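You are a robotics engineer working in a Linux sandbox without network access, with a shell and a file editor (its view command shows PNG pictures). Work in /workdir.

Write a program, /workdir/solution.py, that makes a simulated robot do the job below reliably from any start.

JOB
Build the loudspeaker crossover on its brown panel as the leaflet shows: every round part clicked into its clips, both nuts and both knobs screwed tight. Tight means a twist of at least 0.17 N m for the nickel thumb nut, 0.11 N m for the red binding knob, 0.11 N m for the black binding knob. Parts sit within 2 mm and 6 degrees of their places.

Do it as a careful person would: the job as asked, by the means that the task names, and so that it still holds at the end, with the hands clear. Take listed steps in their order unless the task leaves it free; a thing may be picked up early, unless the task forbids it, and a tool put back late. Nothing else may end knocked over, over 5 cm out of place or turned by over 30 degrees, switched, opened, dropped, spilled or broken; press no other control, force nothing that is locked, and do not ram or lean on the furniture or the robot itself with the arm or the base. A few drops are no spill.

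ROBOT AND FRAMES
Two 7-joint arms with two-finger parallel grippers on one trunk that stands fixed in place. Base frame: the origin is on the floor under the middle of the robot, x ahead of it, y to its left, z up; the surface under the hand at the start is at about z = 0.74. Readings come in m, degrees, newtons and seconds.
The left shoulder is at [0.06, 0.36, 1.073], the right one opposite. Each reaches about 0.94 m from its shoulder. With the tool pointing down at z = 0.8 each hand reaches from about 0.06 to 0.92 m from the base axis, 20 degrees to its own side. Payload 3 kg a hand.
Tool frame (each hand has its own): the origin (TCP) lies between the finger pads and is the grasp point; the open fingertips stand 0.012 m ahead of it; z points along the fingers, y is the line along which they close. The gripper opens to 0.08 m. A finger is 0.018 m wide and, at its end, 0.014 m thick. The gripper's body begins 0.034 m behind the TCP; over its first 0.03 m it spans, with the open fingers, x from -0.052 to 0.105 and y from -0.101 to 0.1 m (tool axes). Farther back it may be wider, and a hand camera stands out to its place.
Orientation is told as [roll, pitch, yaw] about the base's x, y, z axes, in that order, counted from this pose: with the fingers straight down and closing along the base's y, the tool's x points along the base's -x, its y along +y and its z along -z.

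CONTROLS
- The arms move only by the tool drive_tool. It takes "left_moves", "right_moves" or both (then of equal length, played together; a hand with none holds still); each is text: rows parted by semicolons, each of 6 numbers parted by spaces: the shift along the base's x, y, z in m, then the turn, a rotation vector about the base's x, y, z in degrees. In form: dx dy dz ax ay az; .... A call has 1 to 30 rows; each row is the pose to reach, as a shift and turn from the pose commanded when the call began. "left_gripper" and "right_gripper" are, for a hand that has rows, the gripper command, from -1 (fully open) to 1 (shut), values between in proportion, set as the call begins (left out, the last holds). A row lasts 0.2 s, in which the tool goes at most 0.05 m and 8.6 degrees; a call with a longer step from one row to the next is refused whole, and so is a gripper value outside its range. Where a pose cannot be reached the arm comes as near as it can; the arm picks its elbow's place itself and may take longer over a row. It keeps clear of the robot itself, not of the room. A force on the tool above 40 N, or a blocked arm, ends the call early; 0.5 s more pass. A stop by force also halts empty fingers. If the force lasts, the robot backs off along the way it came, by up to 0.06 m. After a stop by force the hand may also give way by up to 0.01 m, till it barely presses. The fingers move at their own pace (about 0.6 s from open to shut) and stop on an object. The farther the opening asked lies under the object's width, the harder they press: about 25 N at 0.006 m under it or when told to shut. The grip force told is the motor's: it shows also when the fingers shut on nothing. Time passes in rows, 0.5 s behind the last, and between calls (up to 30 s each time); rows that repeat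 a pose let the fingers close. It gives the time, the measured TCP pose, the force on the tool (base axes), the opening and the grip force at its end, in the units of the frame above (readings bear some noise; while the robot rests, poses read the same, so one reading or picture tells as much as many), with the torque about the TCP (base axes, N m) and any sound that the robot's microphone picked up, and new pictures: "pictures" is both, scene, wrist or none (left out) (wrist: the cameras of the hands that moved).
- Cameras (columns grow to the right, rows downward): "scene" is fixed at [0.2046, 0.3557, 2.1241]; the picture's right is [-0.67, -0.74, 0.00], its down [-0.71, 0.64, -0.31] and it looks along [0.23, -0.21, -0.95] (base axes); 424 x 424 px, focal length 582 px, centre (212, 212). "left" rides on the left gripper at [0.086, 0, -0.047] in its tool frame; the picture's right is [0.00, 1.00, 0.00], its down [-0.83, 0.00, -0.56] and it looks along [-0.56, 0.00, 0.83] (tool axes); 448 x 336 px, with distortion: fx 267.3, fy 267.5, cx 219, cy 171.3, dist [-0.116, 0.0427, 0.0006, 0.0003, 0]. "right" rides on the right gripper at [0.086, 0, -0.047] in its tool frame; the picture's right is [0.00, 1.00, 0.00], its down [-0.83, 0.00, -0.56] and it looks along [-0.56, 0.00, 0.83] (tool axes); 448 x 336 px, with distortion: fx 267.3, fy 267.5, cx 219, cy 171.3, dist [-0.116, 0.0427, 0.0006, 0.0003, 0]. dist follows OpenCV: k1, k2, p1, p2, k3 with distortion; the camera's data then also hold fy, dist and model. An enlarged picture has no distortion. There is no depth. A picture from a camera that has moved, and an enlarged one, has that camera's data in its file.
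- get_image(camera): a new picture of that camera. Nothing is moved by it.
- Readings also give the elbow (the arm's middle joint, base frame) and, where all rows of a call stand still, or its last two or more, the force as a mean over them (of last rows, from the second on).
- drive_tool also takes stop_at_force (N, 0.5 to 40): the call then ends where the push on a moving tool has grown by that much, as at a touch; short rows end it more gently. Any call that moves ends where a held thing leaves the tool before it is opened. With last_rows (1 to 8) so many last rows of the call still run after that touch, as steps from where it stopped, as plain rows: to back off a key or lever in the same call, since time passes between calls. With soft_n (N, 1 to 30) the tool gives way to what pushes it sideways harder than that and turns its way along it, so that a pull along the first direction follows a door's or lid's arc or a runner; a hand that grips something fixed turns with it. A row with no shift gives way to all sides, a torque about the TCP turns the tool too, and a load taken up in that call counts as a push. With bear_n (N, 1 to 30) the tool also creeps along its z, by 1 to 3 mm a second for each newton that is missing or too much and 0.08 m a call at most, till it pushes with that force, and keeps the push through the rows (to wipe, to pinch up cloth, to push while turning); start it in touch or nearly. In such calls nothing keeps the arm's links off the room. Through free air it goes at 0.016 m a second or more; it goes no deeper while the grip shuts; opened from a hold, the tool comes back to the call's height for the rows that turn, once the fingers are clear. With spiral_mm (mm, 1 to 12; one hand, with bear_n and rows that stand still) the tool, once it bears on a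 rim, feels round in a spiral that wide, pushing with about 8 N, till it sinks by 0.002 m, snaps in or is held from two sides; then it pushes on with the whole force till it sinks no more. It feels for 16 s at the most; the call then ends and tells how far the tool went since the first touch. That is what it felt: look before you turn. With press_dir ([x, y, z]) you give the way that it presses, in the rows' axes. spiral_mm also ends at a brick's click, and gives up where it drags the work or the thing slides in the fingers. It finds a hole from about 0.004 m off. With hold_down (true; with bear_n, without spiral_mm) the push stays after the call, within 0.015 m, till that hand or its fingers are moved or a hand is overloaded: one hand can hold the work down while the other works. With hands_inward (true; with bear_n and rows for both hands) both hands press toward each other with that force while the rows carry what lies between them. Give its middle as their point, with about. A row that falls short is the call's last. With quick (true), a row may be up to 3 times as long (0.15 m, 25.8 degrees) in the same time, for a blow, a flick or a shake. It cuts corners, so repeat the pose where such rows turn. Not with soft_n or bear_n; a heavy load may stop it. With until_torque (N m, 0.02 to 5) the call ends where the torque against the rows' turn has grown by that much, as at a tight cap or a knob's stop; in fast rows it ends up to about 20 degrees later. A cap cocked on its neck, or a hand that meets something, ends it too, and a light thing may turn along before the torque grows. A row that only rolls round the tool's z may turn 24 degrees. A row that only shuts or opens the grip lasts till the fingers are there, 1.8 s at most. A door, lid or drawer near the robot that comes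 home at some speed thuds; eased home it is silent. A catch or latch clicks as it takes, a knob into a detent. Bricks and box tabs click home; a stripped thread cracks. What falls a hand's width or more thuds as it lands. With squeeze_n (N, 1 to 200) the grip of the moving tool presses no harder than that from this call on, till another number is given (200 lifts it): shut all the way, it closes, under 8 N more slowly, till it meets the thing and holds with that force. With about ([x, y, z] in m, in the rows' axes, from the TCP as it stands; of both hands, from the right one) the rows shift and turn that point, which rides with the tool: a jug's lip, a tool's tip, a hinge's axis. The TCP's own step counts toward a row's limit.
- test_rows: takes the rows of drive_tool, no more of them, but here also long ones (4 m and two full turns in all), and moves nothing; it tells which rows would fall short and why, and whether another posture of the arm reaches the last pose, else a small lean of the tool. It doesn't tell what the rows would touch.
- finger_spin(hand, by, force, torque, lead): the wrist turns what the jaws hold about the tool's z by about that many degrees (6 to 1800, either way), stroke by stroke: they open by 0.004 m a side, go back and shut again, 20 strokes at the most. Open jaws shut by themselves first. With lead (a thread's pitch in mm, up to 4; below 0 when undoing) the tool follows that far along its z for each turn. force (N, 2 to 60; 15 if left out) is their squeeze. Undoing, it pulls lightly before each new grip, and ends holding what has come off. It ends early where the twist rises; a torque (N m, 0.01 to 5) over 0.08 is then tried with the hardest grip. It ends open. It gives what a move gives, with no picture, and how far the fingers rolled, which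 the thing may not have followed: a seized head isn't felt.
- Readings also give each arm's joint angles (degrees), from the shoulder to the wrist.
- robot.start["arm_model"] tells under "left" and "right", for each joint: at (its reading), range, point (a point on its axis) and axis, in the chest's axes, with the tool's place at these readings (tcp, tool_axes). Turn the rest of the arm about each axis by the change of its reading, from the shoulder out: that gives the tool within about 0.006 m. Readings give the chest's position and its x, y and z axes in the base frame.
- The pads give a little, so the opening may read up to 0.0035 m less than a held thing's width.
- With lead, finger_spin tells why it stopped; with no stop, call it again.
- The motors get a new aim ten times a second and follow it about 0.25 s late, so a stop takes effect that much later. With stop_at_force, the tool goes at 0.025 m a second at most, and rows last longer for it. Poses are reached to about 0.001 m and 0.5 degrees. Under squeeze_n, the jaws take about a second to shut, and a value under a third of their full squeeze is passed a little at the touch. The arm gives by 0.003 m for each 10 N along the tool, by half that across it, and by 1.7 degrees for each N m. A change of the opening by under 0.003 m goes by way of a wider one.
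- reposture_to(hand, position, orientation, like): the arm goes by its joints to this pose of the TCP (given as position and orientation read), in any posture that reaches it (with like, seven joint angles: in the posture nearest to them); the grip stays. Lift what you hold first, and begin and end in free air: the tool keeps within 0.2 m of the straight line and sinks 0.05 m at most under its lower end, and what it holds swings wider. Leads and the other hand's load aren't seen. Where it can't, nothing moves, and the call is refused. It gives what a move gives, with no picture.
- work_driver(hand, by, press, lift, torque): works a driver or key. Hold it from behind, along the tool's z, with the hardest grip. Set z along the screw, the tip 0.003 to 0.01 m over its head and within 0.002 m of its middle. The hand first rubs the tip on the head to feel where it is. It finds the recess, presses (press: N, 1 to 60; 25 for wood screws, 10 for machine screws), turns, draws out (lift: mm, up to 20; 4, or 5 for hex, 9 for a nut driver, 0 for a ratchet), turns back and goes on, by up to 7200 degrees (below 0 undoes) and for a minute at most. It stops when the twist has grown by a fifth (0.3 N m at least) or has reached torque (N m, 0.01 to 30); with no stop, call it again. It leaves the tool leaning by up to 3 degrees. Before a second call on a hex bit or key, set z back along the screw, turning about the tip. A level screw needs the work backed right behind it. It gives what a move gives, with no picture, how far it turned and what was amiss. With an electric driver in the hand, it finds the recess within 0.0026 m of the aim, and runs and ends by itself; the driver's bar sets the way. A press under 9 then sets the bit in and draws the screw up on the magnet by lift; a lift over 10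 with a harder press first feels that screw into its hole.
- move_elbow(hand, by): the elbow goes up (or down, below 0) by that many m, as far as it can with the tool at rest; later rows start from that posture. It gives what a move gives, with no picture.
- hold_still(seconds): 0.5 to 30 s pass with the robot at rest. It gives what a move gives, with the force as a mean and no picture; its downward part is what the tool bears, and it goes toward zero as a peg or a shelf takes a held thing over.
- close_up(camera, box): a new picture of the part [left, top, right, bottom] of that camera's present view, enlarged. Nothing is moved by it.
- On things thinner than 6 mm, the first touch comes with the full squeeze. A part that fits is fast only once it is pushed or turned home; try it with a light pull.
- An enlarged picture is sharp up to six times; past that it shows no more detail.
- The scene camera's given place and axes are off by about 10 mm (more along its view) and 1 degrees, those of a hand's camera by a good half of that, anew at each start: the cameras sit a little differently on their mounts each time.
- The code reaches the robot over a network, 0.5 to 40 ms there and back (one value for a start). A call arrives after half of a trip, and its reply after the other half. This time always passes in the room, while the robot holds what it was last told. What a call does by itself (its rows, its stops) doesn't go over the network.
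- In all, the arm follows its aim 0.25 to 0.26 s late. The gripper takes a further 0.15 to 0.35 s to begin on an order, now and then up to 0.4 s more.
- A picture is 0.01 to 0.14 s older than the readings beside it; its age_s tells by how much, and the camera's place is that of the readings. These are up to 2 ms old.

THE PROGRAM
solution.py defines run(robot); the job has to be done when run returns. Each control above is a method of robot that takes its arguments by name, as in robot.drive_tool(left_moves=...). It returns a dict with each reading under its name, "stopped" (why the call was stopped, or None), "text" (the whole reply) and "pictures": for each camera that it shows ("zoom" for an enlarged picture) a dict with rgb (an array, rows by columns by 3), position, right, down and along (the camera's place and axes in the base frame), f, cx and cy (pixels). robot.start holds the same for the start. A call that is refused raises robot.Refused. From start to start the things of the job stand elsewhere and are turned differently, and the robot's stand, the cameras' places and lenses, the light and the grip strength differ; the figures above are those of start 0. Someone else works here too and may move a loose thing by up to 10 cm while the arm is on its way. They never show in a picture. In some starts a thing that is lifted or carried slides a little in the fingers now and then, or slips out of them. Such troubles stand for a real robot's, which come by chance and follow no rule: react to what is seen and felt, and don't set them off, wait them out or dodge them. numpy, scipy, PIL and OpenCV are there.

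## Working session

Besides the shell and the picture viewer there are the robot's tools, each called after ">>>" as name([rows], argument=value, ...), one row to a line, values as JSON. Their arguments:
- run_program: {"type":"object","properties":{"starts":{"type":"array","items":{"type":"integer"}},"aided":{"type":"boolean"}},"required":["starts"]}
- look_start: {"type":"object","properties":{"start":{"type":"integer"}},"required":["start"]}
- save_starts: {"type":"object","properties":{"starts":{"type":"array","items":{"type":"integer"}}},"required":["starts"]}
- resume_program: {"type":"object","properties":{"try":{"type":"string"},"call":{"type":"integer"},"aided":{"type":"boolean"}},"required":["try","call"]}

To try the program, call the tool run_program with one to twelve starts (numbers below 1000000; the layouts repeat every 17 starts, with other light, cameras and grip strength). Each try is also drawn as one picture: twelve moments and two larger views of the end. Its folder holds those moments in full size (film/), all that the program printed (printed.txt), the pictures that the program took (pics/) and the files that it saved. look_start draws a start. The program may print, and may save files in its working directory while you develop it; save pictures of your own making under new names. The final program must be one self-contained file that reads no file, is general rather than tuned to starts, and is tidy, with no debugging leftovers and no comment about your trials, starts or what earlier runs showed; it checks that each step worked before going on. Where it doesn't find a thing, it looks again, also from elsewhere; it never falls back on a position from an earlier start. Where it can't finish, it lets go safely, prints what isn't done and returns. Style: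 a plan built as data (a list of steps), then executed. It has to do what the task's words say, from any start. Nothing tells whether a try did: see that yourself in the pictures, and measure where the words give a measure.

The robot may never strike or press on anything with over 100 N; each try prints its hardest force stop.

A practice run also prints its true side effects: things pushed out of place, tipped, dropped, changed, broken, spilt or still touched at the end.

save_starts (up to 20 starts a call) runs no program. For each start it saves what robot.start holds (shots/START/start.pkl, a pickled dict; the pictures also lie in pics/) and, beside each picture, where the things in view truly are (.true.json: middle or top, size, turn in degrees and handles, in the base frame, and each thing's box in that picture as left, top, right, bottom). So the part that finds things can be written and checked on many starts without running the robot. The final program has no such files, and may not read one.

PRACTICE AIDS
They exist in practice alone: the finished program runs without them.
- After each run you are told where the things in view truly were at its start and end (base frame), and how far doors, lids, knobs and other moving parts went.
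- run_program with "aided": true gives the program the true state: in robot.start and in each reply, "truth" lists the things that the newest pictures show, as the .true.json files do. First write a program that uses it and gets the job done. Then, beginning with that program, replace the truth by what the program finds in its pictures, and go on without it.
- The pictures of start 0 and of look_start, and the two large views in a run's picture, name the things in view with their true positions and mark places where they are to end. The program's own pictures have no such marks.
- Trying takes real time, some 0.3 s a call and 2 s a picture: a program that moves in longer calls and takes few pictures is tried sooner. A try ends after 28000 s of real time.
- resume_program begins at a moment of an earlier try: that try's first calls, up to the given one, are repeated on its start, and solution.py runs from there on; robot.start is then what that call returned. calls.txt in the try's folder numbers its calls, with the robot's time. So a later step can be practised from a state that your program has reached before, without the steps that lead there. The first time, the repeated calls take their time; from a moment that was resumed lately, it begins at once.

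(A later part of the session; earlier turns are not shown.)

```bash
cd /workdir && cat src/a_head.py src/b_arm.py
```

```text
import copy
import math
from collections import Counter
from dataclasses import dataclass, replace

import cv2
import numpy as np
from scipy.linalg import block_diag
from scipy.ndimage import distance_transform_edt, gaussian_filter, grey_closing, map_coordinates
from scipy.spatial.transform import Rotation

MM = 0.001
AHEAD, LEFT, UP = np.eye(3)
TOOL_DOWN = np.diag([-1.0, 1.0, -1.0])
TABLE_Z = 0.74
TRAY_Z = 0.752
UNKNOWN_HEIGHT = 0.036
LEAFLET_SLOPE, LEAFLET_HEIGHT = 1.4, 0.27
FOUND, LEAST, SURE = 0.5, 0.5, 0.68
SQUEEZE, PITCH, ATTEMPTS = 30, 0.001, 8
BARRED = 1000.0
WRIST_RISE, WRIST_OFFSET, WRIST_REACH = 0.207, 0.088, 0.715
PANEL_Z = 0.754
PANEL_COLOUR = np.array([-0.55, 0.26, -0.14])
CALIBRATION_VIEWS = [(0, 0.25, (0, 0, 0)), (75, 0.19, (0, 0, 0)), (0, 0.23, (14, -12, 0)), (0, 0.23, (0, 0, 70)),
                     (0, 0.23, (0, 0, -70)), (0, 0.23, (-14, -12, 0)), (-75, 0.19, (0, 0, 0))]
SURVEY_VIEWS = [(-0.19, 0.10, 0), (-0.19, 0.32, 0), (0.06, 0.32, 0), (0.06, 0.10, 0),
                (0.185, 0.10, 180), (0.185, 0.32, 180), (-0.05, 0.32, 180), (-0.05, 0.10, 180)]
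SEARCH_VIEWS = [(-0.13, 0.07, 0), (-0.13, -0.07, 0), (0.12, 0.0, 180)]
SURVEY_Z = 0.96
PARKED = (0.33, 0.5, 1.02)
IN_HAND_BOX = (110, 170, 330, 335)
PANEL_SIZE = (170, 260, 14)
RINGS = [(46, 88, 29.45), (50, 8, 22.45), (56, -60, 12.9), (56, -106, 12.9)]
BARS = [(-15, 86, 13, 38, (200, 170, 30)), (-62, 86, 12, 40, (190, 115, 65)), (-10, 0, 10, 32, (170, 45, 50)),
        (-58, 0, 8, 28, (45, 80, 180)), (10, -86, 7, 34, (50, 110, 65)), (-27, -86, 7, 34, (50, 110, 65)),
        (-64, -86, 7, 28, (200, 200, 195))]


class Trouble(Exception):
    """A step did not work."""


def unit(v):
    v = np.asarray(v, float)
    return v / max(np.linalg.norm(v), 1e-12)


def turn(axis, degrees):
    return Rotation.from_rotvec(unit(axis) * degrees, degrees=True).as_matrix()


def attitude(roll=0.0, pitch=0.0, yaw=0.0):
    return Rotation.from_euler('xyz', [roll, pitch, yaw], degrees=True).as_matrix() @ TOOL_DOWN


def leaning(pose):
    """The tool's axes in a pose [place, lean, yaw]: a yaw about the vertical, then a lean (a level rotation vector)."""
    return Rotation.from_rotvec(pose[3:6], degrees=True).as_matrix() @ attitude(yaw=pose[6])


def lean_and_yaw(axes):
    along = axes[..., 2]
    angle = np.arccos(np.clip(-along[..., 2:], -1, 1))
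    lean = np.cross(-UP, along) / np.sinc(angle / np.pi)
    level = Rotation.from_rotvec(-lean).as_matrix() @ axes
    return np.degrees(lean), np.degrees(np.arctan2(-level[..., 0, 1], level[..., 1, 1]))


def turn_between(axes, other):
    return Rotation.from_matrix(other @ axes.T).as_rotvec(degrees=True)


def wrap(degrees):
    return (degrees + 180) % 360 - 180


def angle_between(a, b):
    return math.degrees(math.acos(np.clip(unit(a) @ unit(b), -1, 1)))


def robust_fit(misses, state, prior, slack, spread, rounds=8):
    """Least squares that heeds little the misses far over spread, and stays within about slack of the prior."""
    for _ in range(rounds):
        now = misses(state)
        slopes = np.stack([(misses(state + 0.01 * nudge) - now) * 100 for nudge in np.diag(slack)], -1)
        weight = 1 / (spread ** 2 + now ** 2)
        step = np.linalg.solve(slopes.T @ (slopes * weight[:, None]) + np.eye(len(state)),
                               -slopes.T @ (weight * now) - (state - prior) / slack)
        state = state + step * slack
        if np.abs(step).max() < 1e-3:
            break
    return state


class View:
    """A picture with its camera; mount is the shift and turn of the camera from its told place."""

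    def __init__(self, picture, mount=np.zeros(6)):
        self.rgb = picture['rgb']
        u, _, vt = np.linalg.svd(np.c_[picture['right'], picture['down'], picture['along']])
        self.told_axes, self.told_place = u @ vt, np.array(picture['position'], float)
        self.focal = np.array([picture['f'], picture.get('fy', picture['f'])])
        self.centre = np.array([picture['cx'], picture['cy']]) - 0.5
        self.dist = np.array(picture.get('dist', np.zeros(5)), float)
        self.size = np.array(self.rgb.shape[1::-1])
        self.remount(mount)

    def remount(self, mount):
        self.axes = self.told_axes @ Rotation.from_rotvec(mount[3:]).as_matrix()
        self.place = self.told_place + self.told_axes @ mount[:3]
        return self

    def pixel(self, points):
        q = (np.asarray(points) - self.place) @ self.axes
        depth = np.maximum(q[..., 2], 1e-4)
        x, y = q[..., 0] / depth, q[..., 1] / depth
        if self.dist.any():
            k1, k2, p1, p2, k3 = self.dist
            r2 = np.minimum(x * x + y * y, 2.0)
            gain = 1 + r2 * (k1 + r2 * (k2 + r2 * k3))
            x, y = (x * gain + 2 * p1 * x * y + p2 * (r2 + 2 * x * x),
                    y * gain + p1 * (r2 + 2 * y * y) + 2 * p2 * x * y)
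        return np.stack([x, y], -1) * self.focal + self.centre

    def sight(self, pixels):
        """Lines of sight in the camera's own axes."""
        flat = (np.asarray(pixels, float).reshape(-1, 2) - self.centre) / self.focal
        if self.dist.any() and len(flat):
            flat = cv2.undistortPointsIter(flat[:, None], np.eye(3), self.dist, None, None, (3, 30, 1e-10))[:, 0]
        return np.c_[flat, np.ones(len(flat))]

    def on_plane(self, sight, z):
        rays = sight @ self.axes.T
        return self.place + rays * ((z - self.place[2]) / rays[:, 2])[:, None]

    def shows(self, pixels, margin=2):
        return ((pixels >= margin) & (pixels <= self.size - 1 - margin)).all(-1)

    def top_view(self, corner, shape, step, z):
        """The plane at height z as a map: rows run along x and columns along y from the corner."""
        x, y = np.meshgrid(corner[0] + step * np.arange(shape[0]), corner[1] + step * np.arange(shape[1]),
                           indexing='ij')
        pixels = self.pixel(np.stack([x, y, np.full_like(x, z)], -1)).astype(np.float32)
        image = cv2.remap(self.rgb, pixels[..., 0], pixels[..., 1], cv2.INTER_LINEAR)
        return image, self.shows(pixels)


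def log_colour(rgb):
    """Brightness and two colour differences, on which a colour cast acts as a plain offset."""
    r, g, b = np.moveaxis(np.log(np.asarray(rgb, np.float32) + 8), -1, 0)
    return np.stack([(r + g + b) / 3, r - g, b - g], -1)


# ---------------------------------------------------------------- the panel

def panel_to_base(panel, points):
    """Points [ahead, left, up] in mm from the middle of the panel's face; panel is [x, y, z, yaw]."""
    return panel[:3] + (np.asarray(points, float) * MM) @ turn(UP, math.degrees(panel[3])).T


def base_to_panel(panel, points):
    return (np.asarray(points) - panel[:3]) @ turn(UP, math.degrees(panel[3])) / MM


def printed_lines():
    """Points on the white outlines of the panel's print, and their normals."""
    points, normals = [], []
    for a, b, radius in RINGS:
        for t in np.linspace(0, 2 * np.pi, int(2 * radius), endpoint=False):
            points.append([a + radius * math.cos(t), b + radius * math.sin(t), 0])
            normals.append([math.cos(t), math.sin(t), 0])
    for a, b, width, length, _ in BARS[:-1]:
        for side in (-1, 1):
            for t in np.linspace(2 - length / 2, length / 2 - 2, 10):
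                points.append([a + side * (width / 2 - 0.13), b + t, 0])
                normals.append([side, 0, 0])
            for t in np.linspace(1.5 - width / 2, width / 2 - 1.5, 4):
                points.append([a + t, b + side * (length / 2 - 0.1), 0])
                normals.append([0, side, 0])
    return np.array(points), np.array(normals, float)


LINE_POINTS, LINE_NORMALS = printed_lines()


def panel_sketch():
    """The panel from above at 1 mm a pixel, with some of the table round it."""
    sketch = np.full((321, 321, 3), (80, 115, 145), np.uint8)

    def box(a, b, width, length, colour):
        cv2.rectangle(sketch, (round(160 + b - length / 2), round(160 + a - width / 2)),
                      (round(160 + b + length / 2), round(160 + a + width / 2)), colour, -1)

    box(0, 0, *PANEL_SIZE[:2], (92, 64, 55))
    for a, b, width, length, colour in BARS:
        box(a, b, width, length, colour)
        for side in (-1, 1):
            box(a, b + side * (length / 2 + 6), 2.2 * width, 8, (125, 128, 138))
    for (a, b, radius), colour in zip(RINGS[2:], [(170, 45, 50), (42, 45, 52)]):
        cv2.circle(sketch, (160 + b, 160 + a), round(radius), colour, -1)
    return sketch


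def spot_panel(view):
    """Rough place of the panel in one picture: (match, [x, y, z, yaw], apparent scale)."""
    z = TABLE_Z + PANEL_SIZE[2] * MM
    sketch = cv2.GaussianBlur(panel_sketch(), (0, 0), 1)

    def best_match(corner, shape, step, yaws, scales):
        image, seen = view.top_view(corner, shape, step, z)
        image[~seen] = (80, 115, 145)
        image = cv2.GaussianBlur(log_colour(image) * np.float32([0.4, 1, 1]), (0, 0), 1)
        best = (-1.0,)
        for yaw in yaws:
            c, s = abs(math.cos(math.radians(yaw))), abs(math.sin(math.radians(yaw)))
            half = np.ceil(np.array([135 * c + 90 * s, 90 * c + 135 * s]) * MM / step).astype(int)
            for scale in scales:
                warp = cv2.getRotationMatrix2D((160, 160), yaw, scale * MM / step)
                warp[:, 2] += half - 160
                model = cv2.warpAffine(sketch, warp, tuple(2 * half + 1), borderMode=cv2.BORDER_REPLICATE)
                model = cv2.GaussianBlur(log_colour(model) * np.float32([0.4, 1, 1]), (0, 0), 1)
                _, score, _, at = cv2.minMaxLoc(cv2.matchTemplate(image, model, cv2.TM_CCOEFF_NORMED))
                if score > best[0]:
                    best = (score, np.add(corner, (at + half)[::-1] * step), yaw, scale)
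        return best

    _, middle, yaw, _ = best_match((0.15, -0.7), (220, 350), 4 * MM, np.arange(-180, 180, 5.0), [1.0])
    score, middle, yaw, scale = best_match(middle - 0.19, (254, 254), 1.5 * MM, yaw + np.arange(-4, 4.1, 1),
                                           np.arange(0.88, 1.13, 0.02))
    return score, np.r_[middle, z, math.radians(yaw)], scale


def find_lines(view, panel, reach):
    """Which points of the printed outlines the view shows within reach (mm), and their lines of sight."""
    light = gaussian_filter(view.rgb.min(2).astype(np.float32), 0.7)
    offsets = np.arange(-reach - 1, reach + 1, 0.1)
    pixels = view.pixel(panel_to_base(panel, LINE_POINTS[:, None] + offsets[:, None] * LINE_NORMALS[:, None]))
    profile = map_coordinates(light, [pixels[..., 1], pixels[..., 0]], order=3)
    inner = profile[:, 8:-8]
    ridge = np.minimum(inner - profile[:, :-16], inner - profile[:, 16:])
    rows, peak = np.arange(len(ridge)), ridge.argmax(1)
    good = view.shows(pixels).all(1) & (ridge[rows, peak] > 10) & (peak > 1) & (peak < ridge.shape[1] - 2)
    crest = 2 * inner - profile[:, 5:-11] - profile[:, 11:-5]
    near = np.abs(np.arange(ridge.shape[1]) - peak[:, None]) <= 3
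    peak = np.where(near, crest, -1e9).argmax(1).clip(1, ridge.shape[1] - 2)
    a, b, c = (crest[rows, peak + k] for k in (-1, 0, 1))
    offset = offsets[peak + 8] + 0.1 * np.clip(0.5 * (a - c) / (a - 2 * b + c - 1e-9), -1, 1)
    found = view.pixel(panel_to_base(panel, LINE_POINTS + offset[:, None] * LINE_NORMALS))
    return np.flatnonzero(good), view.sight(found[good])


def line_misses(view, panel, lines):
    which, sight = lines
    points = base_to_panel(panel, view.on_plane(sight, panel[2]))
    return ((points - LINE_POINTS[which]) * LINE_NORMALS[which]).sum(1)


def line_shift(views, panel, reach):
    """The shift of the panel, up to reach (mm), that best lays its outlines on those in the views."""
    step, half = 0.5 * MM, 200 + 2 * reach
    ridges = np.zeros((2 * half + 1, 2 * (half + 100) + 1), np.float32)
    corner = panel[:2] - np.array([half, half + 100]) * step
    if abs(math.sin(panel[3])) > 0.1:
        ridges = np.zeros((2 * half + 241,) * 2, np.float32)
        corner = panel[:2] - (half + 120) * step
    for view in views:
        image, seen = view.top_view(corner, ridges.shape, step, panel[2])
        thin = cv2.morphologyEx(image.min(2), cv2.MORPH_TOPHAT, np.ones((4, 4), np.uint8))
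        ridges = np.maximum(ridges, np.minimum(thin, 30) * seen)
    ridges = cv2.GaussianBlur(ridges, (0, 0), 1.5) - cv2.GaussianBlur(ridges, (0, 0), 6)
    at = np.rint((panel_to_base(panel, LINE_POINTS)[:, :2] - corner) / step).astype(int)
    score = sum(ridges[a - 2 * reach:a + 2 * reach + 1, b - 2 * reach:b + 2 * reach + 1] for a, b in at)
    return np.r_[(np.array(np.unravel_index(score.argmax(), score.shape)) - 2 * reach) * step, 0, 0]


def fit_lines(views, lines, prior, slack, state, spread):
    """Fits [panel, mount] to outlines that were found; returns it with the misses in mm."""
    def misses(x):
        return np.concatenate([line_misses(view.remount(x[4:]), x[:4], found) for view, found in zip(views, lines)])

    state = robust_fit(misses, state, prior, slack, spread)
    return state, np.abs(misses(state))


def lock_on_panel(views, panel, mount, reach):
    """Finds the print in views from one place; returns the outlines found in each."""
    prior = np.r_[panel + line_shift(views, panel, reach), mount]
    slack = np.r_[0.01, 0.01, 0.005, 0.02, 1e-7 * np.ones(3), 0.01, 0.01, 1e-7]
    state = prior
    for width in (3, 1.5, 1):
        lines = [find_lines(view.remount(state[4:]), state[:4], width) for view in views]
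        state, _ = fit_lines(views, lines, prior, slack, state, 0.2 * width)
    for view in views:
        view.remount(mount)
    return lines


# ---------------------------------------------------------------- the arms

class Arm:
    """One arm with its gripper and camera. The camera's told place is off by bias in the base frame, and by mount in
    its own axes; white is what it shows for a neutral grey."""

    def __init__(self, robot, side):
        self.robot, self.side = robot, side
        self.outward = 1 if side == 'left' else -1
        self.mount, self.bias, self.white = np.zeros(6), np.zeros(3), np.zeros(3)
        self.shoulder = np.add(robot.start['chest position'], np.array(
            robot.start['arm_model'][side]['point'][0]) @ np.array(robot.start['chest axes']))
        self.lens = self.read(robot.start)['pictures'][side]
        view = View(self.lens)
        self.lens_place = self.axes.T @ (view.place - self.place)
        self.lens_axes = self.axes.T @ view.axes

    def read(self, reply):
        self.reply = reply
        self.place = np.array(reply[self.side + '_position'], float)
        self.axes = attitude(*reply[self.side + '_orientation'])
        self.force = np.array(reply[self.side + '_wrist_force'], float)
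        self.width = reply[self.side + '_grip_width']
        self.joints = np.array(reply[self.side + '_joint angles'], float)
        return reply

    def drive(self, rows, opening=None, **options):
        options[self.side + '_moves'] = '; '.join(' '.join('%.5f' % v for v in row) for row in rows)
        if opening is not None:
            options[self.side + '_gripper'] = float(np.clip(1 - opening / 0.04, -1, 1))
        return self.read(self.robot.drive_tool(**options))

    def shift(self, by, pace=0.04, rest=0, **options):
        """A straight move; pace is the length of a row, rest the number of rows that stand still at the end."""
        count = min(30 - rest, max(1, math.ceil(np.linalg.norm(by) / pace)))
        return self.drive([np.r_[by, 0, 0, 0] * min(1, (i + 1) / count) for i in range(count + rest)], **options)

    def bearing(self, places):
        """The yaw at which the wrist's last joint reads zero with the tool at these places."""
        return np.degrees(np.arctan2(places[..., 1] - self.shoulder[1], places[..., 0] - self.shoulder[0]))

    def wrist_turn(self, places, axes):
        """About what the wrist's last joint reads at these poses."""
        return wrap(self.outward * (lean_and_yaw(axes)[1] - self.bearing(places)) + 45) - 45

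    def slack(self, places, axes):
        """How much farther from the shoulder the wrist could still go at these poses of the tool."""
        along = axes[..., 2]
        away = places - WRIST_RISE * along - self.shoulder
        rise = (away * along).sum(-1)
        out = np.sqrt((away ** 2).sum(-1) - rise ** 2)
        return WRIST_REACH - np.hypot(rise, out - WRIST_OFFSET)

    def strain(self, places, axes):
        """A cost on poses near the end of the arm's reach or of the wrist's range."""
        away = (places - self.shoulder) * [1, 1, 0]
        distance = np.linalg.norm(away, axis=-1)
        forward = np.degrees(np.arctan2((axes[..., 2] * away).sum(-1) / distance, -axes[..., 2, 2]))
        slack, wrist = self.slack(places, axes), np.abs(self.wrist_turn(places, axes) + 45)
        barred = (slack < 0.012) | (wrist > 145) | (forward > np.maximum(15 + 100 * (distance - 0.5), 5))
        return BARRED * barred + 60 * np.maximum(0.04 - slack, 0) + (np.maximum(wrist - 70, 0) / 60) ** 2

    def within_reach(self, place, axes):
        """The place, drawn toward the shoulder as far as it takes to reach it."""
        lack = max(0.02 - self.slack(np.asarray(place), axes), 0)
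        return place + 1.1 * lack * unit((self.shoulder - place) * [1, 1, 0])

    def way(self, place, axes, length, angle):
        """Poses [place, lean, yaw] from here to there, that turn the wrist the way round which its range allows."""
        lean, yaw = lean_and_yaw(self.axes)
        near = self.bearing(self.place) + self.outward * self.joints[6]
        start = np.r_[self.place, lean, near + wrap(yaw - near)]
        end = np.r_[place, lean_and_yaw(axes)[0], self.bearing(place) + self.outward * self.wrist_turn(place, axes)]
        count = max(np.linalg.norm((end - start)[:3]) / length, np.linalg.norm((end - start)[3:]) / angle, 1)
        return np.linspace(start, end, math.ceil(count) + 1)

    def move(self, place, axes=None, brisk=False, **options):
        """A move through free air."""
        poses = self.way(np.asarray(place), self.axes if axes is None else axes, *((0.07, 18) if brisk else (0.04, 8)))
        batch = 9 if brisk and abs(poses[-1, 6] - poses[0, 6]) > 160 else 20
        for first in range(0, len(poses) - 1, batch):
            base, *ahead = poses[first:first + batch + 1]
            rows = [np.r_[pose[:3] - base[:3], turn_between(leaning(base), leaning(pose))] for pose in ahead]
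            if brisk:
                rows, options['quick'] = rows + rows[-1:] * (first + batch + 1 >= len(poses)), True
            if self.drive(rows, **options)['stopped']:
                raise Trouble('the %s arm was stopped on its way' % self.side)

    def drift(self, place, axes):
        """The shift and turn to a pose nearby, less those that are too fine for the joints."""
        by = np.r_[place - self.place, turn_between(self.axes, axes)]
        return by * (np.abs(by) > np.repeat([0.00035, 0.35], 3))

    def settle(self, place, axes, within=0.0005):
        """Brings the tool to a pose nearby as exactly as it goes."""
        for _ in range(5):
            by = self.drift(place, axes)
            if np.linalg.norm(np.cross(by[:3], axes[:, 2])) < within and np.abs(by * [1, 1, 1, 0, 0, 0]).max() < 0.002 \
                    and np.linalg.norm(by[3:]) < 0.7:
                return
            count = math.ceil(max(np.linalg.norm(by[:3]) / 0.01, np.linalg.norm(by[3:]) / 6))
            self.drive(np.linspace(0, by, count + 1)[1:])
        by = self.drift(place, axes)
        if np.linalg.norm(by[:3]) > 0.003 or np.linalg.norm(by[3:]) > 3:
            raise Trouble('the %s arm falls short of its aim' % self.side)

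    def creep(self, place, axes, way, stride, pace, force):
        """Feels its way to a pose, putting its drift right after each stride. Tells whether it met something."""
        unloaded = self.force
        for _ in range(math.ceil((place - self.place) @ way / stride) + 1):
            left = (place - self.place) @ way
            if left < 0.0005:
                break
            by = 0.8 * self.drift(place - left * way, axes) + np.r_[min(left, stride) * way, 0, 0, 0]
            count = math.ceil(max(np.linalg.norm(by[:3]) / pace, np.linalg.norm(by[3:]) / 4))
            reply = self.drive(np.linspace(0, by, count + 1)[1:], stop_at_force=force)
            if reply['stopped'] or (unloaded - self.force) @ way > force:
                return True
        return False

    def grip(self, opening, **options):
        self.drive([np.zeros(6)], opening, **options)

    def roll(self, degrees, sink=0.0, pace=22, **options):
        """Turns the tool about the vertical, sinking as it goes. Returns the turn that it made."""
        before, count = self.joints[6], math.ceil(abs(degrees) / pace)
        self.drive([np.array([0, 0, -sink, 0, 0, degrees]) * (i + 1) / count for i in range(count)], **options)
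        return self.outward * (self.joints[6] - before)

    def roll_left(self, sense):
        """How far the wrist can still turn the tool anticlockwise (sense 1) or clockwise (-1), seen from above."""
        return 150 - sense * self.outward * (self.joints[6] + 45)

    def camera_at(self, place, axes):
        """The hand's camera, without a picture, as it stands at that pose of the tool."""
        right, down, along = (axes @ self.lens_axes).T
        return View(dict(self.lens, position=place + axes @ self.lens_place, right=right, down=down, along=along),
                    self.mount)

    def facing(self, target, distance, axes, low=-0.1):
        """Where the tool goes for its camera to see the target from that distance; low shifts it in the picture."""
        return np.asarray(target) - distance * (axes @ self.lens_axes @ unit([0, low, 1])) - axes @ self.lens_place

    def view(self, picture):
        return View(dict(picture, position=picture['position'] - self.bias), self.mount)

    def picture(self):
        return self.view(self.robot.get_image(camera=self.side)['pictures'][self.side])

    def zoom(self, box):
        return self.view(self.robot.close_up(camera=self.side, box=[int(v) for v in box])['pictures']['zoom'])

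    def zoom_on(self, target, radius):
        """An enlarged picture of what lies within radius of the target."""
        camera = self.camera_at(self.place, self.axes)
        half = np.clip(camera.focal[0] * radius / np.linalg.norm(target - camera.place), 28, 166) * np.array([4 / 3, 1])
        middle = np.clip(camera.pixel(target), half, camera.size - half)
        return self.zoom(np.r_[np.ceil(middle - half), np.floor(middle + half)])

    def tiles(self):
        """The camera's view above the fingers as four enlarged pictures."""
        return [self.zoom([left, top, left + 200, top + 132]) for top in (0, 110) for left in (30, 218)]

    def sight(self):
        view, valid = joined(self.tiles())
        return Sight(view, self.white, valid)


def calibrate(arm, rough):
    """Looks at the panel from several sides, to learn how the camera sits and what it takes for white. Returns the
    panel's place, or None where the views do not agree."""
    slack = np.array([0.01, 0.01, 0.002, 0.02, 0.005, 0.005, 0.012, 0.01, 0.01, 0.01])
    views, lines, stations = [], [], []
    arm.bias, arm.mount = np.zeros(3), np.zeros(6)
    for aside, distance, lean in CALIBRATION_VIEWS:
        axes = attitude(*lean)
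        arm.move(arm.within_reach(arm.facing(panel_to_base(rough, [0, aside, 0]), distance, axes), axes), axes, True)
        whole = arm.view(arm.drive([np.zeros(6)], pictures='wrist')['pictures'][arm.side])
        stations.append((whole.told_place - arm.place, arm.axes))
        if not views:
            _, rough, scale = spot_panel(whole)
            arm.mount = np.r_[whole.told_axes.T @ (rough[:3] - whole.place) * (1 - 1 / scale), 0, 0, 0]
            prior, state = np.r_[rough, np.zeros(6)], np.r_[rough, arm.mount]
        tiles = arm.tiles()
        views, lines = views + tiles, lines + lock_on_panel(tiles, state[:4], arm.mount, 16)
        for spread in (3, 0.7, 0.15):
            state, misses = fit_lines(views, lines, prior, slack, state, spread)
        arm.mount = state[4:]

    start = np.r_[0, 0, 0, arm.lens_place]
    arm.bias, arm.lens_place = robust_fit(lambda x: np.concatenate([x[:3] + axes @ x[3:] - out for out, axes in stations]),
                                          start, start, np.repeat([0.001, 0.005], 3), 0.0003).reshape(2, 3)
    for view in views:
        view.told_place = view.told_place - arm.bias
    slack[2] = 0.00001
    for spread in (2, 0.5, 0.15):
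        state, misses = fit_lines(views, lines, prior, slack, state, spread)
    arm.mount = state[4:]
    log('calibrated', arm.side, np.round(state * 1000, 1), len(misses), round(np.mean(misses < 0.3), 2), (arm.bias * 1000).round(1), (arm.lens_place * 1000).round(1))  #DEV
    if len(misses) < 600 or np.mean(misses < 0.3) < 0.65:
        return None
    maps = [view.top_view(state[:2] - [0.07, 0.115], (70, 115), 2 * MM, state[2]) for view in views[:8]]
    arm.white = np.median(np.vstack([log_colour(image)[seen] for image, seen in maps]), 0) - PANEL_COLOUR
    return np.r_[state[:2], PANEL_Z, state[3]]
```

```bash
cd /workdir && cat src/c_parts.py src/c_plan.py
```

```text
# ---------------------------------------------------------------- the parts and their looks

# Colours as (brightness, red less green, blue less green) on the scale of log_colour, and how far each may stray.
COLOURS = {
    'metal': ((0.0, -0.08, 0.06), (0.5, 0.17, 0.12)),
    'nickel': ((0.15, -0.02, 0.0), (0.45, 0.07, 0.07)),
    'white': ((0.3, 0.0, -0.02), (0.3, 0.06, 0.06)),
    'cream': ((0.3, 0.01, -0.075), (0.3, 0.05, 0.04)),
    'grey': ((-0.4, -0.05, 0.08), (0.24, 0.06, 0.06)),
    'black': ((-1.1, -0.08, 0.1), (0.35, 0.15, 0.1)),
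    'green': ((-0.5, -0.47, -0.28), (0.35, 0.15, 0.11)),
    'blue': ((-0.4, -0.45, 0.52), (0.35, 0.15, 0.1)),
    'red': ((-0.6, 0.98, 0.02), (0.35, 0.25, 0.13)),
    'yellow': ((-0.16, 0.15, -1.05), (0.35, 0.07, 0.22)),
    'copper': ((-0.55, 0.47, -0.44), (0.45, 0.17, 0.17)),
    'brass': ((-0.3, 0.22, -0.75), (0.35, 0.12, 0.2)),
    'hole': ((-1.2, 0.0, 0.0), (0.9, 2.0, 2.0)),
}


class Kind:
    """A turned part of a length along its axis and a width across it, in mm. Its outline runs from the middle of its
    foot to that of its top: corners (radius, height from the middle), each with the colour of the face that follows.
    Bite is how far the fingertips should reach past the middle of its waist."""

    def __init__(self, name, colour, length, width, bite, outline):
        self.name, self.colour, self.bite = name, colour, bite * MM
        self.length, self.radius, self.rod = length * MM, width / 2 * MM, length > 2 * width
        corners = np.array([corner[:2] for corner in outline], np.float32)
        self.corners = corners
        self.sided = not np.allclose(corners, corners[::-1] * [1, -1])
        self.waist = corners[corners[:, 0] > width / 2 - 0.8][[0, -1]]
        spans = np.diff(corners, axis=0)
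        lengths = np.linalg.norm(spans, axis=1)
        normals = spans[:, ::-1] * [1, -1] / lengths[:, None]
        rims, flanks, faces = [], [], []
        for i, (r, h) in enumerate(corners[1:-1]):
            count = int(np.clip(3 * r, 12, 44))
            for t in np.arange(0.5, count) * 2 * np.pi / count:
                rims.append([*revolved(r, h, t), -math.sin(t), math.cos(t), 0, *revolved(*normals[i], t),
                             *revolved(*normals[i + 1], t), 2 * np.pi * r / count])
        for i in np.flatnonzero(lengths > 1.7):
            count = math.ceil(lengths[i] / 3)
            steps = corners[i] + np.arange(0.5, count)[:, None] / count * spans[i]
            if normals[i, 0] > 0.9:
                flanks += [[r, h, side, lengths[i] / count] for r, h in steps for side in (-1, 1)]
            mean, stray = COLOURS[outline[i][2]]
            for k, (r, h) in enumerate(steps[::2]):
                around = int(np.clip(1.2 * r, 4, 12))
                area = r * lengths[i] / around / len(steps[::2])
                faces += [[*revolved(r, h, t), *revolved(*normals[i], t), *mean, *stray, area / math.sqrt(stray[0] * stray[1])]
                          for t in (np.arange(around) + 0.38 * k) * 2 * np.pi / around]
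        self.rims, self.flanks, self.faces = (np.array(rows, np.float32) for rows in (rims, flanks, faces))


def revolved(radius, height, angle):
    return radius * math.cos(angle), radius * math.sin(angle), height


def mirrored(half):
    """The outline of a part that is the same either way up, from its lower half."""
    return half + [(r, -h, half[max(i - 1, 0)][2]) for i, (r, h, _) in reversed(list(enumerate(half)))]


def rod(name, colour, length, width):
    r, h = width / 2 - 0.2, length / 2 - 0.3
    return Kind(name, colour, length, width, 9.5,
                mirrored([(0, -h, 'metal'), (r, -h, 'metal'), (r - 0.05, 7 - h, colour)]))


def ring(name, colour, length, width, bite):
    r, h = width / 2 - 0.15, length / 2 - 0.3
    return Kind(name, colour, length, width, bite, mirrored([(0, -h, 'hole'), (3.3, -h, colour), (r, -h, colour)]))


def air_coil(name, length, width):
    r, h = width / 2, length / 2 - 0.2
    return Kind(name, 'cream', length, width, 7,
                mirrored([(0, -h, 'hole'), (3.5, -h, 'cream'), (r, -h, 'cream'), (r - 1, 1.2 - h, 'copper')]))


def knob(name, colour):
    return Kind(name, colour, 18, 18, 4,
                [(0, -8.7, 'hole'), (3.5, -8.7, colour), (8.85, -8.5, colour), (8.85, 5.5, colour),
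                 (7.65, 8.7, colour), (3.5, 8.8, 'brass'), (1.75, 8.8, 'hole'), (0, 8.8, None)])


FUSE = rod('white speaker fuse', 'white', 46, 14)
RESISTOR = rod('green power resistor', 'green', 52, 14)
BLUE_CAPACITOR = rod('blue film capacitor', 'blue', 46, 16)
RED_CAPACITOR = rod('red tweeter capacitor', 'red', 50, 20)
IRON_COIL = rod('iron-cored coil', 'copper', 58, 24)
YELLOW_CAPACITOR = rod('yellow film capacitor', 'yellow', 56, 26)
BLACK_COLLAR = ring('black post collar', 'black', 8, 20, 2.4)
RED_COLLAR = ring('red post collar', 'red', 8, 20, 2.4)
BLACK_KNOB = knob('black binding knob', 'black')
RED_KNOB = knob('red binding knob', 'red')
LARGE_COIL = air_coil('large air coil', 26, 56)
SMALL_COIL = air_coil('small air coil', 20, 42)
DISC = ring('clamp disc', 'grey', 5, 32, 4)
NUT = Kind('nickel thumb nut', 'nickel', 15, 24, 7,
           [(0, -7.4, 'hole'), (3.6, -7.4, 'nickel'), (5.8, -7.3, 'metal'), (5.9, -1.3, 'nickel'), (11.9, -1.2, 'metal'),
            (11.35, 7.35, 'nickel'), (3.6, 7.5, 'hole'), (0, 7.5, None)])


@dataclass(eq=False)
class Part:
    kind: Kind
    centre: np.ndarray
    axis: np.ndarray
    match: float = 0.0

    def waist(self):
        return self.centre + self.kind.waist[:, 1].mean() * MM * self.axis

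    def out_of(self, place, axes):
        """This part, given in a frame with that place and those axes, in the base frame."""
        return Part(self.kind, place + axes @ self.centre, axes @ self.axis, self.match)

    def into(self, place, axes):
        return Part(self.kind, axes.T @ (self.centre - place), axes.T @ self.axis, self.match)


class Sight:
    """An undistorted view made ready for matching: its colours against the camera's white, and its edges."""

    def __init__(self, view, white, valid=None):
        self.view = view
        smooth = cv2.GaussianBlur(view.rgb.astype(np.float32), (0, 0), 0.9)
        self.colour = log_colour(smooth) - np.float32(white)
        across, down = (cv2.Sobel(np.sqrt(smooth + 20), cv2.CV_32F, *order) / 8 for order in ((1, 0), (0, 1)))
        twice = np.dstack([(across ** 2 - down ** 2).sum(2), 2 * (across * down).sum(2)])
        strength = np.sqrt(np.linalg.norm(twice, axis=2)) + 1e-6
        angle = np.arctan2(twice[..., 1], twice[..., 0]) / 2
        self.valid = np.ones(strength.shape, bool) if valid is None else valid
        grain = np.percentile(strength[self.valid], 35) + 0.01
        crest = cv2.Canny(*((strength * 1000 * f(angle)).clip(-3e4, 3e4).astype(np.int16) for f in (np.cos, np.sin)),
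                          2000 * grain, 2000 * grain, L2gradient=True) > 0
        weight = np.clip((strength / grain - 2) / 4, 0, 1) * (crest & self.valid)
        self.edges = (twice * (weight / strength ** 2)[..., None]).astype(np.float32)
        self.blurred = {}

    def near(self, point, radius):
        """The piece of this sight that shows what lies within radius of a point."""
        half = self.view.focal[0] * radius / ((point - self.view.place) @ self.view.axes[:, 2])
        low, high = (np.int32(self.view.pixel(point) + k * half).clip(0, self.view.size) for k in (-1, 1))
        piece, window = copy.copy(self), np.s_[low[1]:high[1], low[0]:high[0]]
        piece.view = copy.copy(self.view)
        piece.view.centre, piece.view.size = self.view.centre - low, high - low
        piece.colour, piece.edges, piece.blurred = self.colour[window].copy(), self.edges[window].copy(), {}
        return piece

    def edge_map(self, blur):
        """Edges spread over about blur pixels, as vectors at twice the angle of their normals."""
        blur = 1.5 ** max(0, round(math.log(blur, 1.5)))
        if blur not in self.blurred:
            self.blurred[blur] = cv2.GaussianBlur(self.edges, (0, 0), blur) * np.float32(2.5 * blur)
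        return self.blurred[blur]


def in_view(kind, centres, axes, sight, blur):
    """How well the edges and the colours of a view, each from 0 to 1, fit the part at each of many poses."""
    view = sight.view
    middle, along = np.float32((centres - view.place) @ view.axes / MM), np.float32(axes @ view.axes)
    rise = -(middle * along).sum(1, keepdims=True)
    toward = -middle - rise * along + np.float32(1e-3)
    out = np.linalg.norm(toward, axis=1, keepdims=True)
    frame = np.stack([toward / out, np.cross(along, toward / out), along], 2)

    def seen(x, y, z):
        clear = np.ones((len(out), x.shape[-1]), bool)
        for radius, height in kind.waist:
            t = (height - z) / (rise - z + np.float32(1e-4))
            clear &= (t < 1e-3) | ((x + t * (out - x)) ** 2 + (y - t * y) ** 2 > (radius - 0.3) ** 2)
        return clear

    def facing(points, normals):
        return out * normals[:, 0] + rise * normals[:, 2] - (points * normals).sum(1)

    def sample(image, q):
        """The image's values at points in the camera's axes, and a weight that is small for those outside it."""
        x, y = (q[:, k] / q[:, 2] * np.float32(view.focal[k]) + np.float32(view.centre[k]) for k in (0, 1))
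        within = (x > 0) & (y > 0) & (x < view.size[0] - 1) & (y < view.size[1] - 1)
        return cv2.remap(image, x, y, cv2.INTER_LINEAR), np.where(within, np.float32(1), np.float32(0.3))

    rims, flanks, faces = kind.rims, kind.flanks, kind.faces
    cos = np.minimum(flanks[:, 0] / out, 1)
    flank = np.stack([flanks[:, 0] * cos, flanks[:, 0] * flanks[:, 2] * np.sqrt(1 - cos ** 2), flanks[:, 1] + 0 * cos], 1)
    shown = np.maximum(facing(rims[:, :3], rims[:, 6:9]), facing(rims[:, :3], rims[:, 9:12])) > 0
    weight = np.hstack([(shown & seen(*rims[:, :3].T)) * rims[:, 12],
                        ((cos < 1) & seen(*flank.swapaxes(0, 1))) * flanks[:, 3]])
    q = np.concatenate([frame @ rims[:, :3].T, frame @ flank], 2) + middle[..., None]
    run = np.concatenate([frame @ rims[:, 3:6].T, np.repeat(along[..., None], len(flanks), 2)], 2)
    u, v = (run[:, k] - q[:, k] / q[:, 2] * run[:, 2] for k in (0, 1))
    size = u * u + v * v + np.float32(1e-6)
    edges, within = sample(sight.edge_map(blur * view.focal[0] / np.median(middle[:, 2])), q)
    cos, sin = (v * v - u * u) / size, -2 * u * v / size
    agree = np.clip(edges[..., 0] * cos + edges[..., 1] * sin, 0, 1)
    weight *= np.sqrt(size) * within

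    def all_round(w):
        """A sum of weights that is small where they lie on lines of one direction only."""
        return np.sqrt(np.maximum(w.sum(1) ** 2 - (w * cos).sum(1) ** 2 - (w * sin).sum(1) ** 2, 0))

    outline = all_round(agree * weight) / (all_round(weight) + 1e-6)

    colours, within = sample(sight.colour, frame @ faces[:, :3].T + middle[..., None])
    weight = np.maximum(facing(faces[:, :3], faces[:, 3:6]), 0) * seen(*faces[:, :3].T) * faces[:, 12] * within
    off = (colours - faces[:, 6:9]) / faces[:, 9:12]
    alike = 1 / (1 + np.einsum('ijk,ijk->ij', off, off) ** 2 / 9)
    return outline, (alike * weight).sum(1) / (weight.sum(1) + 1e-6)


def likeness(kind, centres, axes, sights, blur):
    """The mean fit over the views; blur is the slack of the edges in mm."""
    fits = [in_view(kind, centres, axes, sight, blur) for sight in sights]
    return np.mean([0.65 * outline + 0.35 * colour for outline, colour in fits], 0)


def refine(part, sights, shift, tilt, finest=0.25, penalty=None, frame=np.eye(3), count=140):
    """The pose near the part's that fits the views best. Shift (mm) and tilt (degrees) say how far to search, in one
    number or in one for each axis of the frame."""
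    chance = np.random.default_rng(0)
    lever = max(part.kind.radius, part.kind.length / 2) / MM
    sideways = np.linalg.svd(part.axis[None])[2][1:]

    def poses(states):
        axes = part.axis + states[:, 3:] @ sideways / lever
        return part.centre + states[:, :3] * MM, axes / np.linalg.norm(axes, axis=1, keepdims=True)

    def score(states, blur):
        centres, axes = poses(states)
        return likeness(part.kind, centres, axes, sights, blur) - (penalty(centres, axes) if penalty else 0)

    ways = block_diag(frame * shift, sideways @ np.cross(frame.T, part.axis).T * np.radians(tilt) * lever)
    best, mean, spread = np.zeros(5), np.zeros(5), ways @ ways.T
    for _ in range(24):
        width, ways = np.linalg.eigh(spread)
        width = np.sqrt(np.abs(width))
        states = np.vstack([best, mean + chance.normal(size=(count, 5)) @ (ways * width).T])
        order = np.argsort(-score(states, max(finest, 0.5 * width[3])))[:count // 8]
        best, away = states[order[0]], states[order] - mean
        mean, spread = mean + away.mean(0), 0.25 * spread + 0.75 * away.T @ away / len(away)
        if width[-1] < 0.6 * finest:
            break
    centres, axes = poses(mean[None])
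    return Part(part.kind, centres[0], axes[0], float(score(mean[None], max(0.5, 1.5 * finest))[0]))


# ---------------------------------------------------------------- the plan

@dataclass(frozen=True)
class Step:
    """One part to fit: spot is [ahead, left] from the panel's middle and base the height of the part's underside over
    the panel, in mm; twist (N m) is what makes a screwed part tight."""
    action: str
    kind: Kind
    spot: tuple
    base: float
    twist: float = 0.0

    def seated(self, panel):
        """The part in its place."""
        half = self.kind.radius if self.kind.rod else self.kind.length / 2
        axis = turn(UP, math.degrees(panel[3])) @ LEFT if self.kind.rod else UP
        return Part(self.kind, panel_to_base(panel, [*self.spot, self.base + half / MM]), axis)

    def entry(self):
        """How far over its place the part first meets its clips or its post."""
        return 1.6 * self.kind.radius if self.kind.rod else (POST_HEIGHTS[self.spot] - self.base) * MM


LARGE_POST, SMALL_POST, RED_POST, BLACK_POST = (ring[:2] for ring in RINGS)
POST_HEIGHTS = {LARGE_POST: 41, SMALL_POST: 35, RED_POST: 21, BLACK_POST: 21}

PLAN = [
    Step('clip', FUSE, (-64, -86), 5),
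    Step('clip', RESISTOR, (-27, -86), 5),
    Step('clip', RESISTOR, (10, -86), 5),
    Step('clip', BLUE_CAPACITOR, (-58, 0), 5),
    Step('clip', RED_CAPACITOR, (-10, 0), 5),
    Step('clip', IRON_COIL, (-62, 86), 5),
    Step('clip', YELLOW_CAPACITOR, (-15, 86), 5),
    Step('slip', BLACK_COLLAR, BLACK_POST, 0),
    Step('slip', RED_COLLAR, RED_POST, 0),
    Step('screw', BLACK_KNOB, BLACK_POST, 8, twist=0.11),
    Step('screw', RED_KNOB, RED_POST, 8, twist=0.11),
    Step('slip', LARGE_COIL, LARGE_POST, 0),
    Step('slip', SMALL_COIL, SMALL_POST, 0),
    Step('slip', DISC, LARGE_POST, 26),
    Step('slip', DISC, SMALL_POST, 20),
    Step('screw', NUT, LARGE_POST, 31, twist=0.17),
    Step('screw', NUT, SMALL_POST, 25, twist=0.17),
]
```

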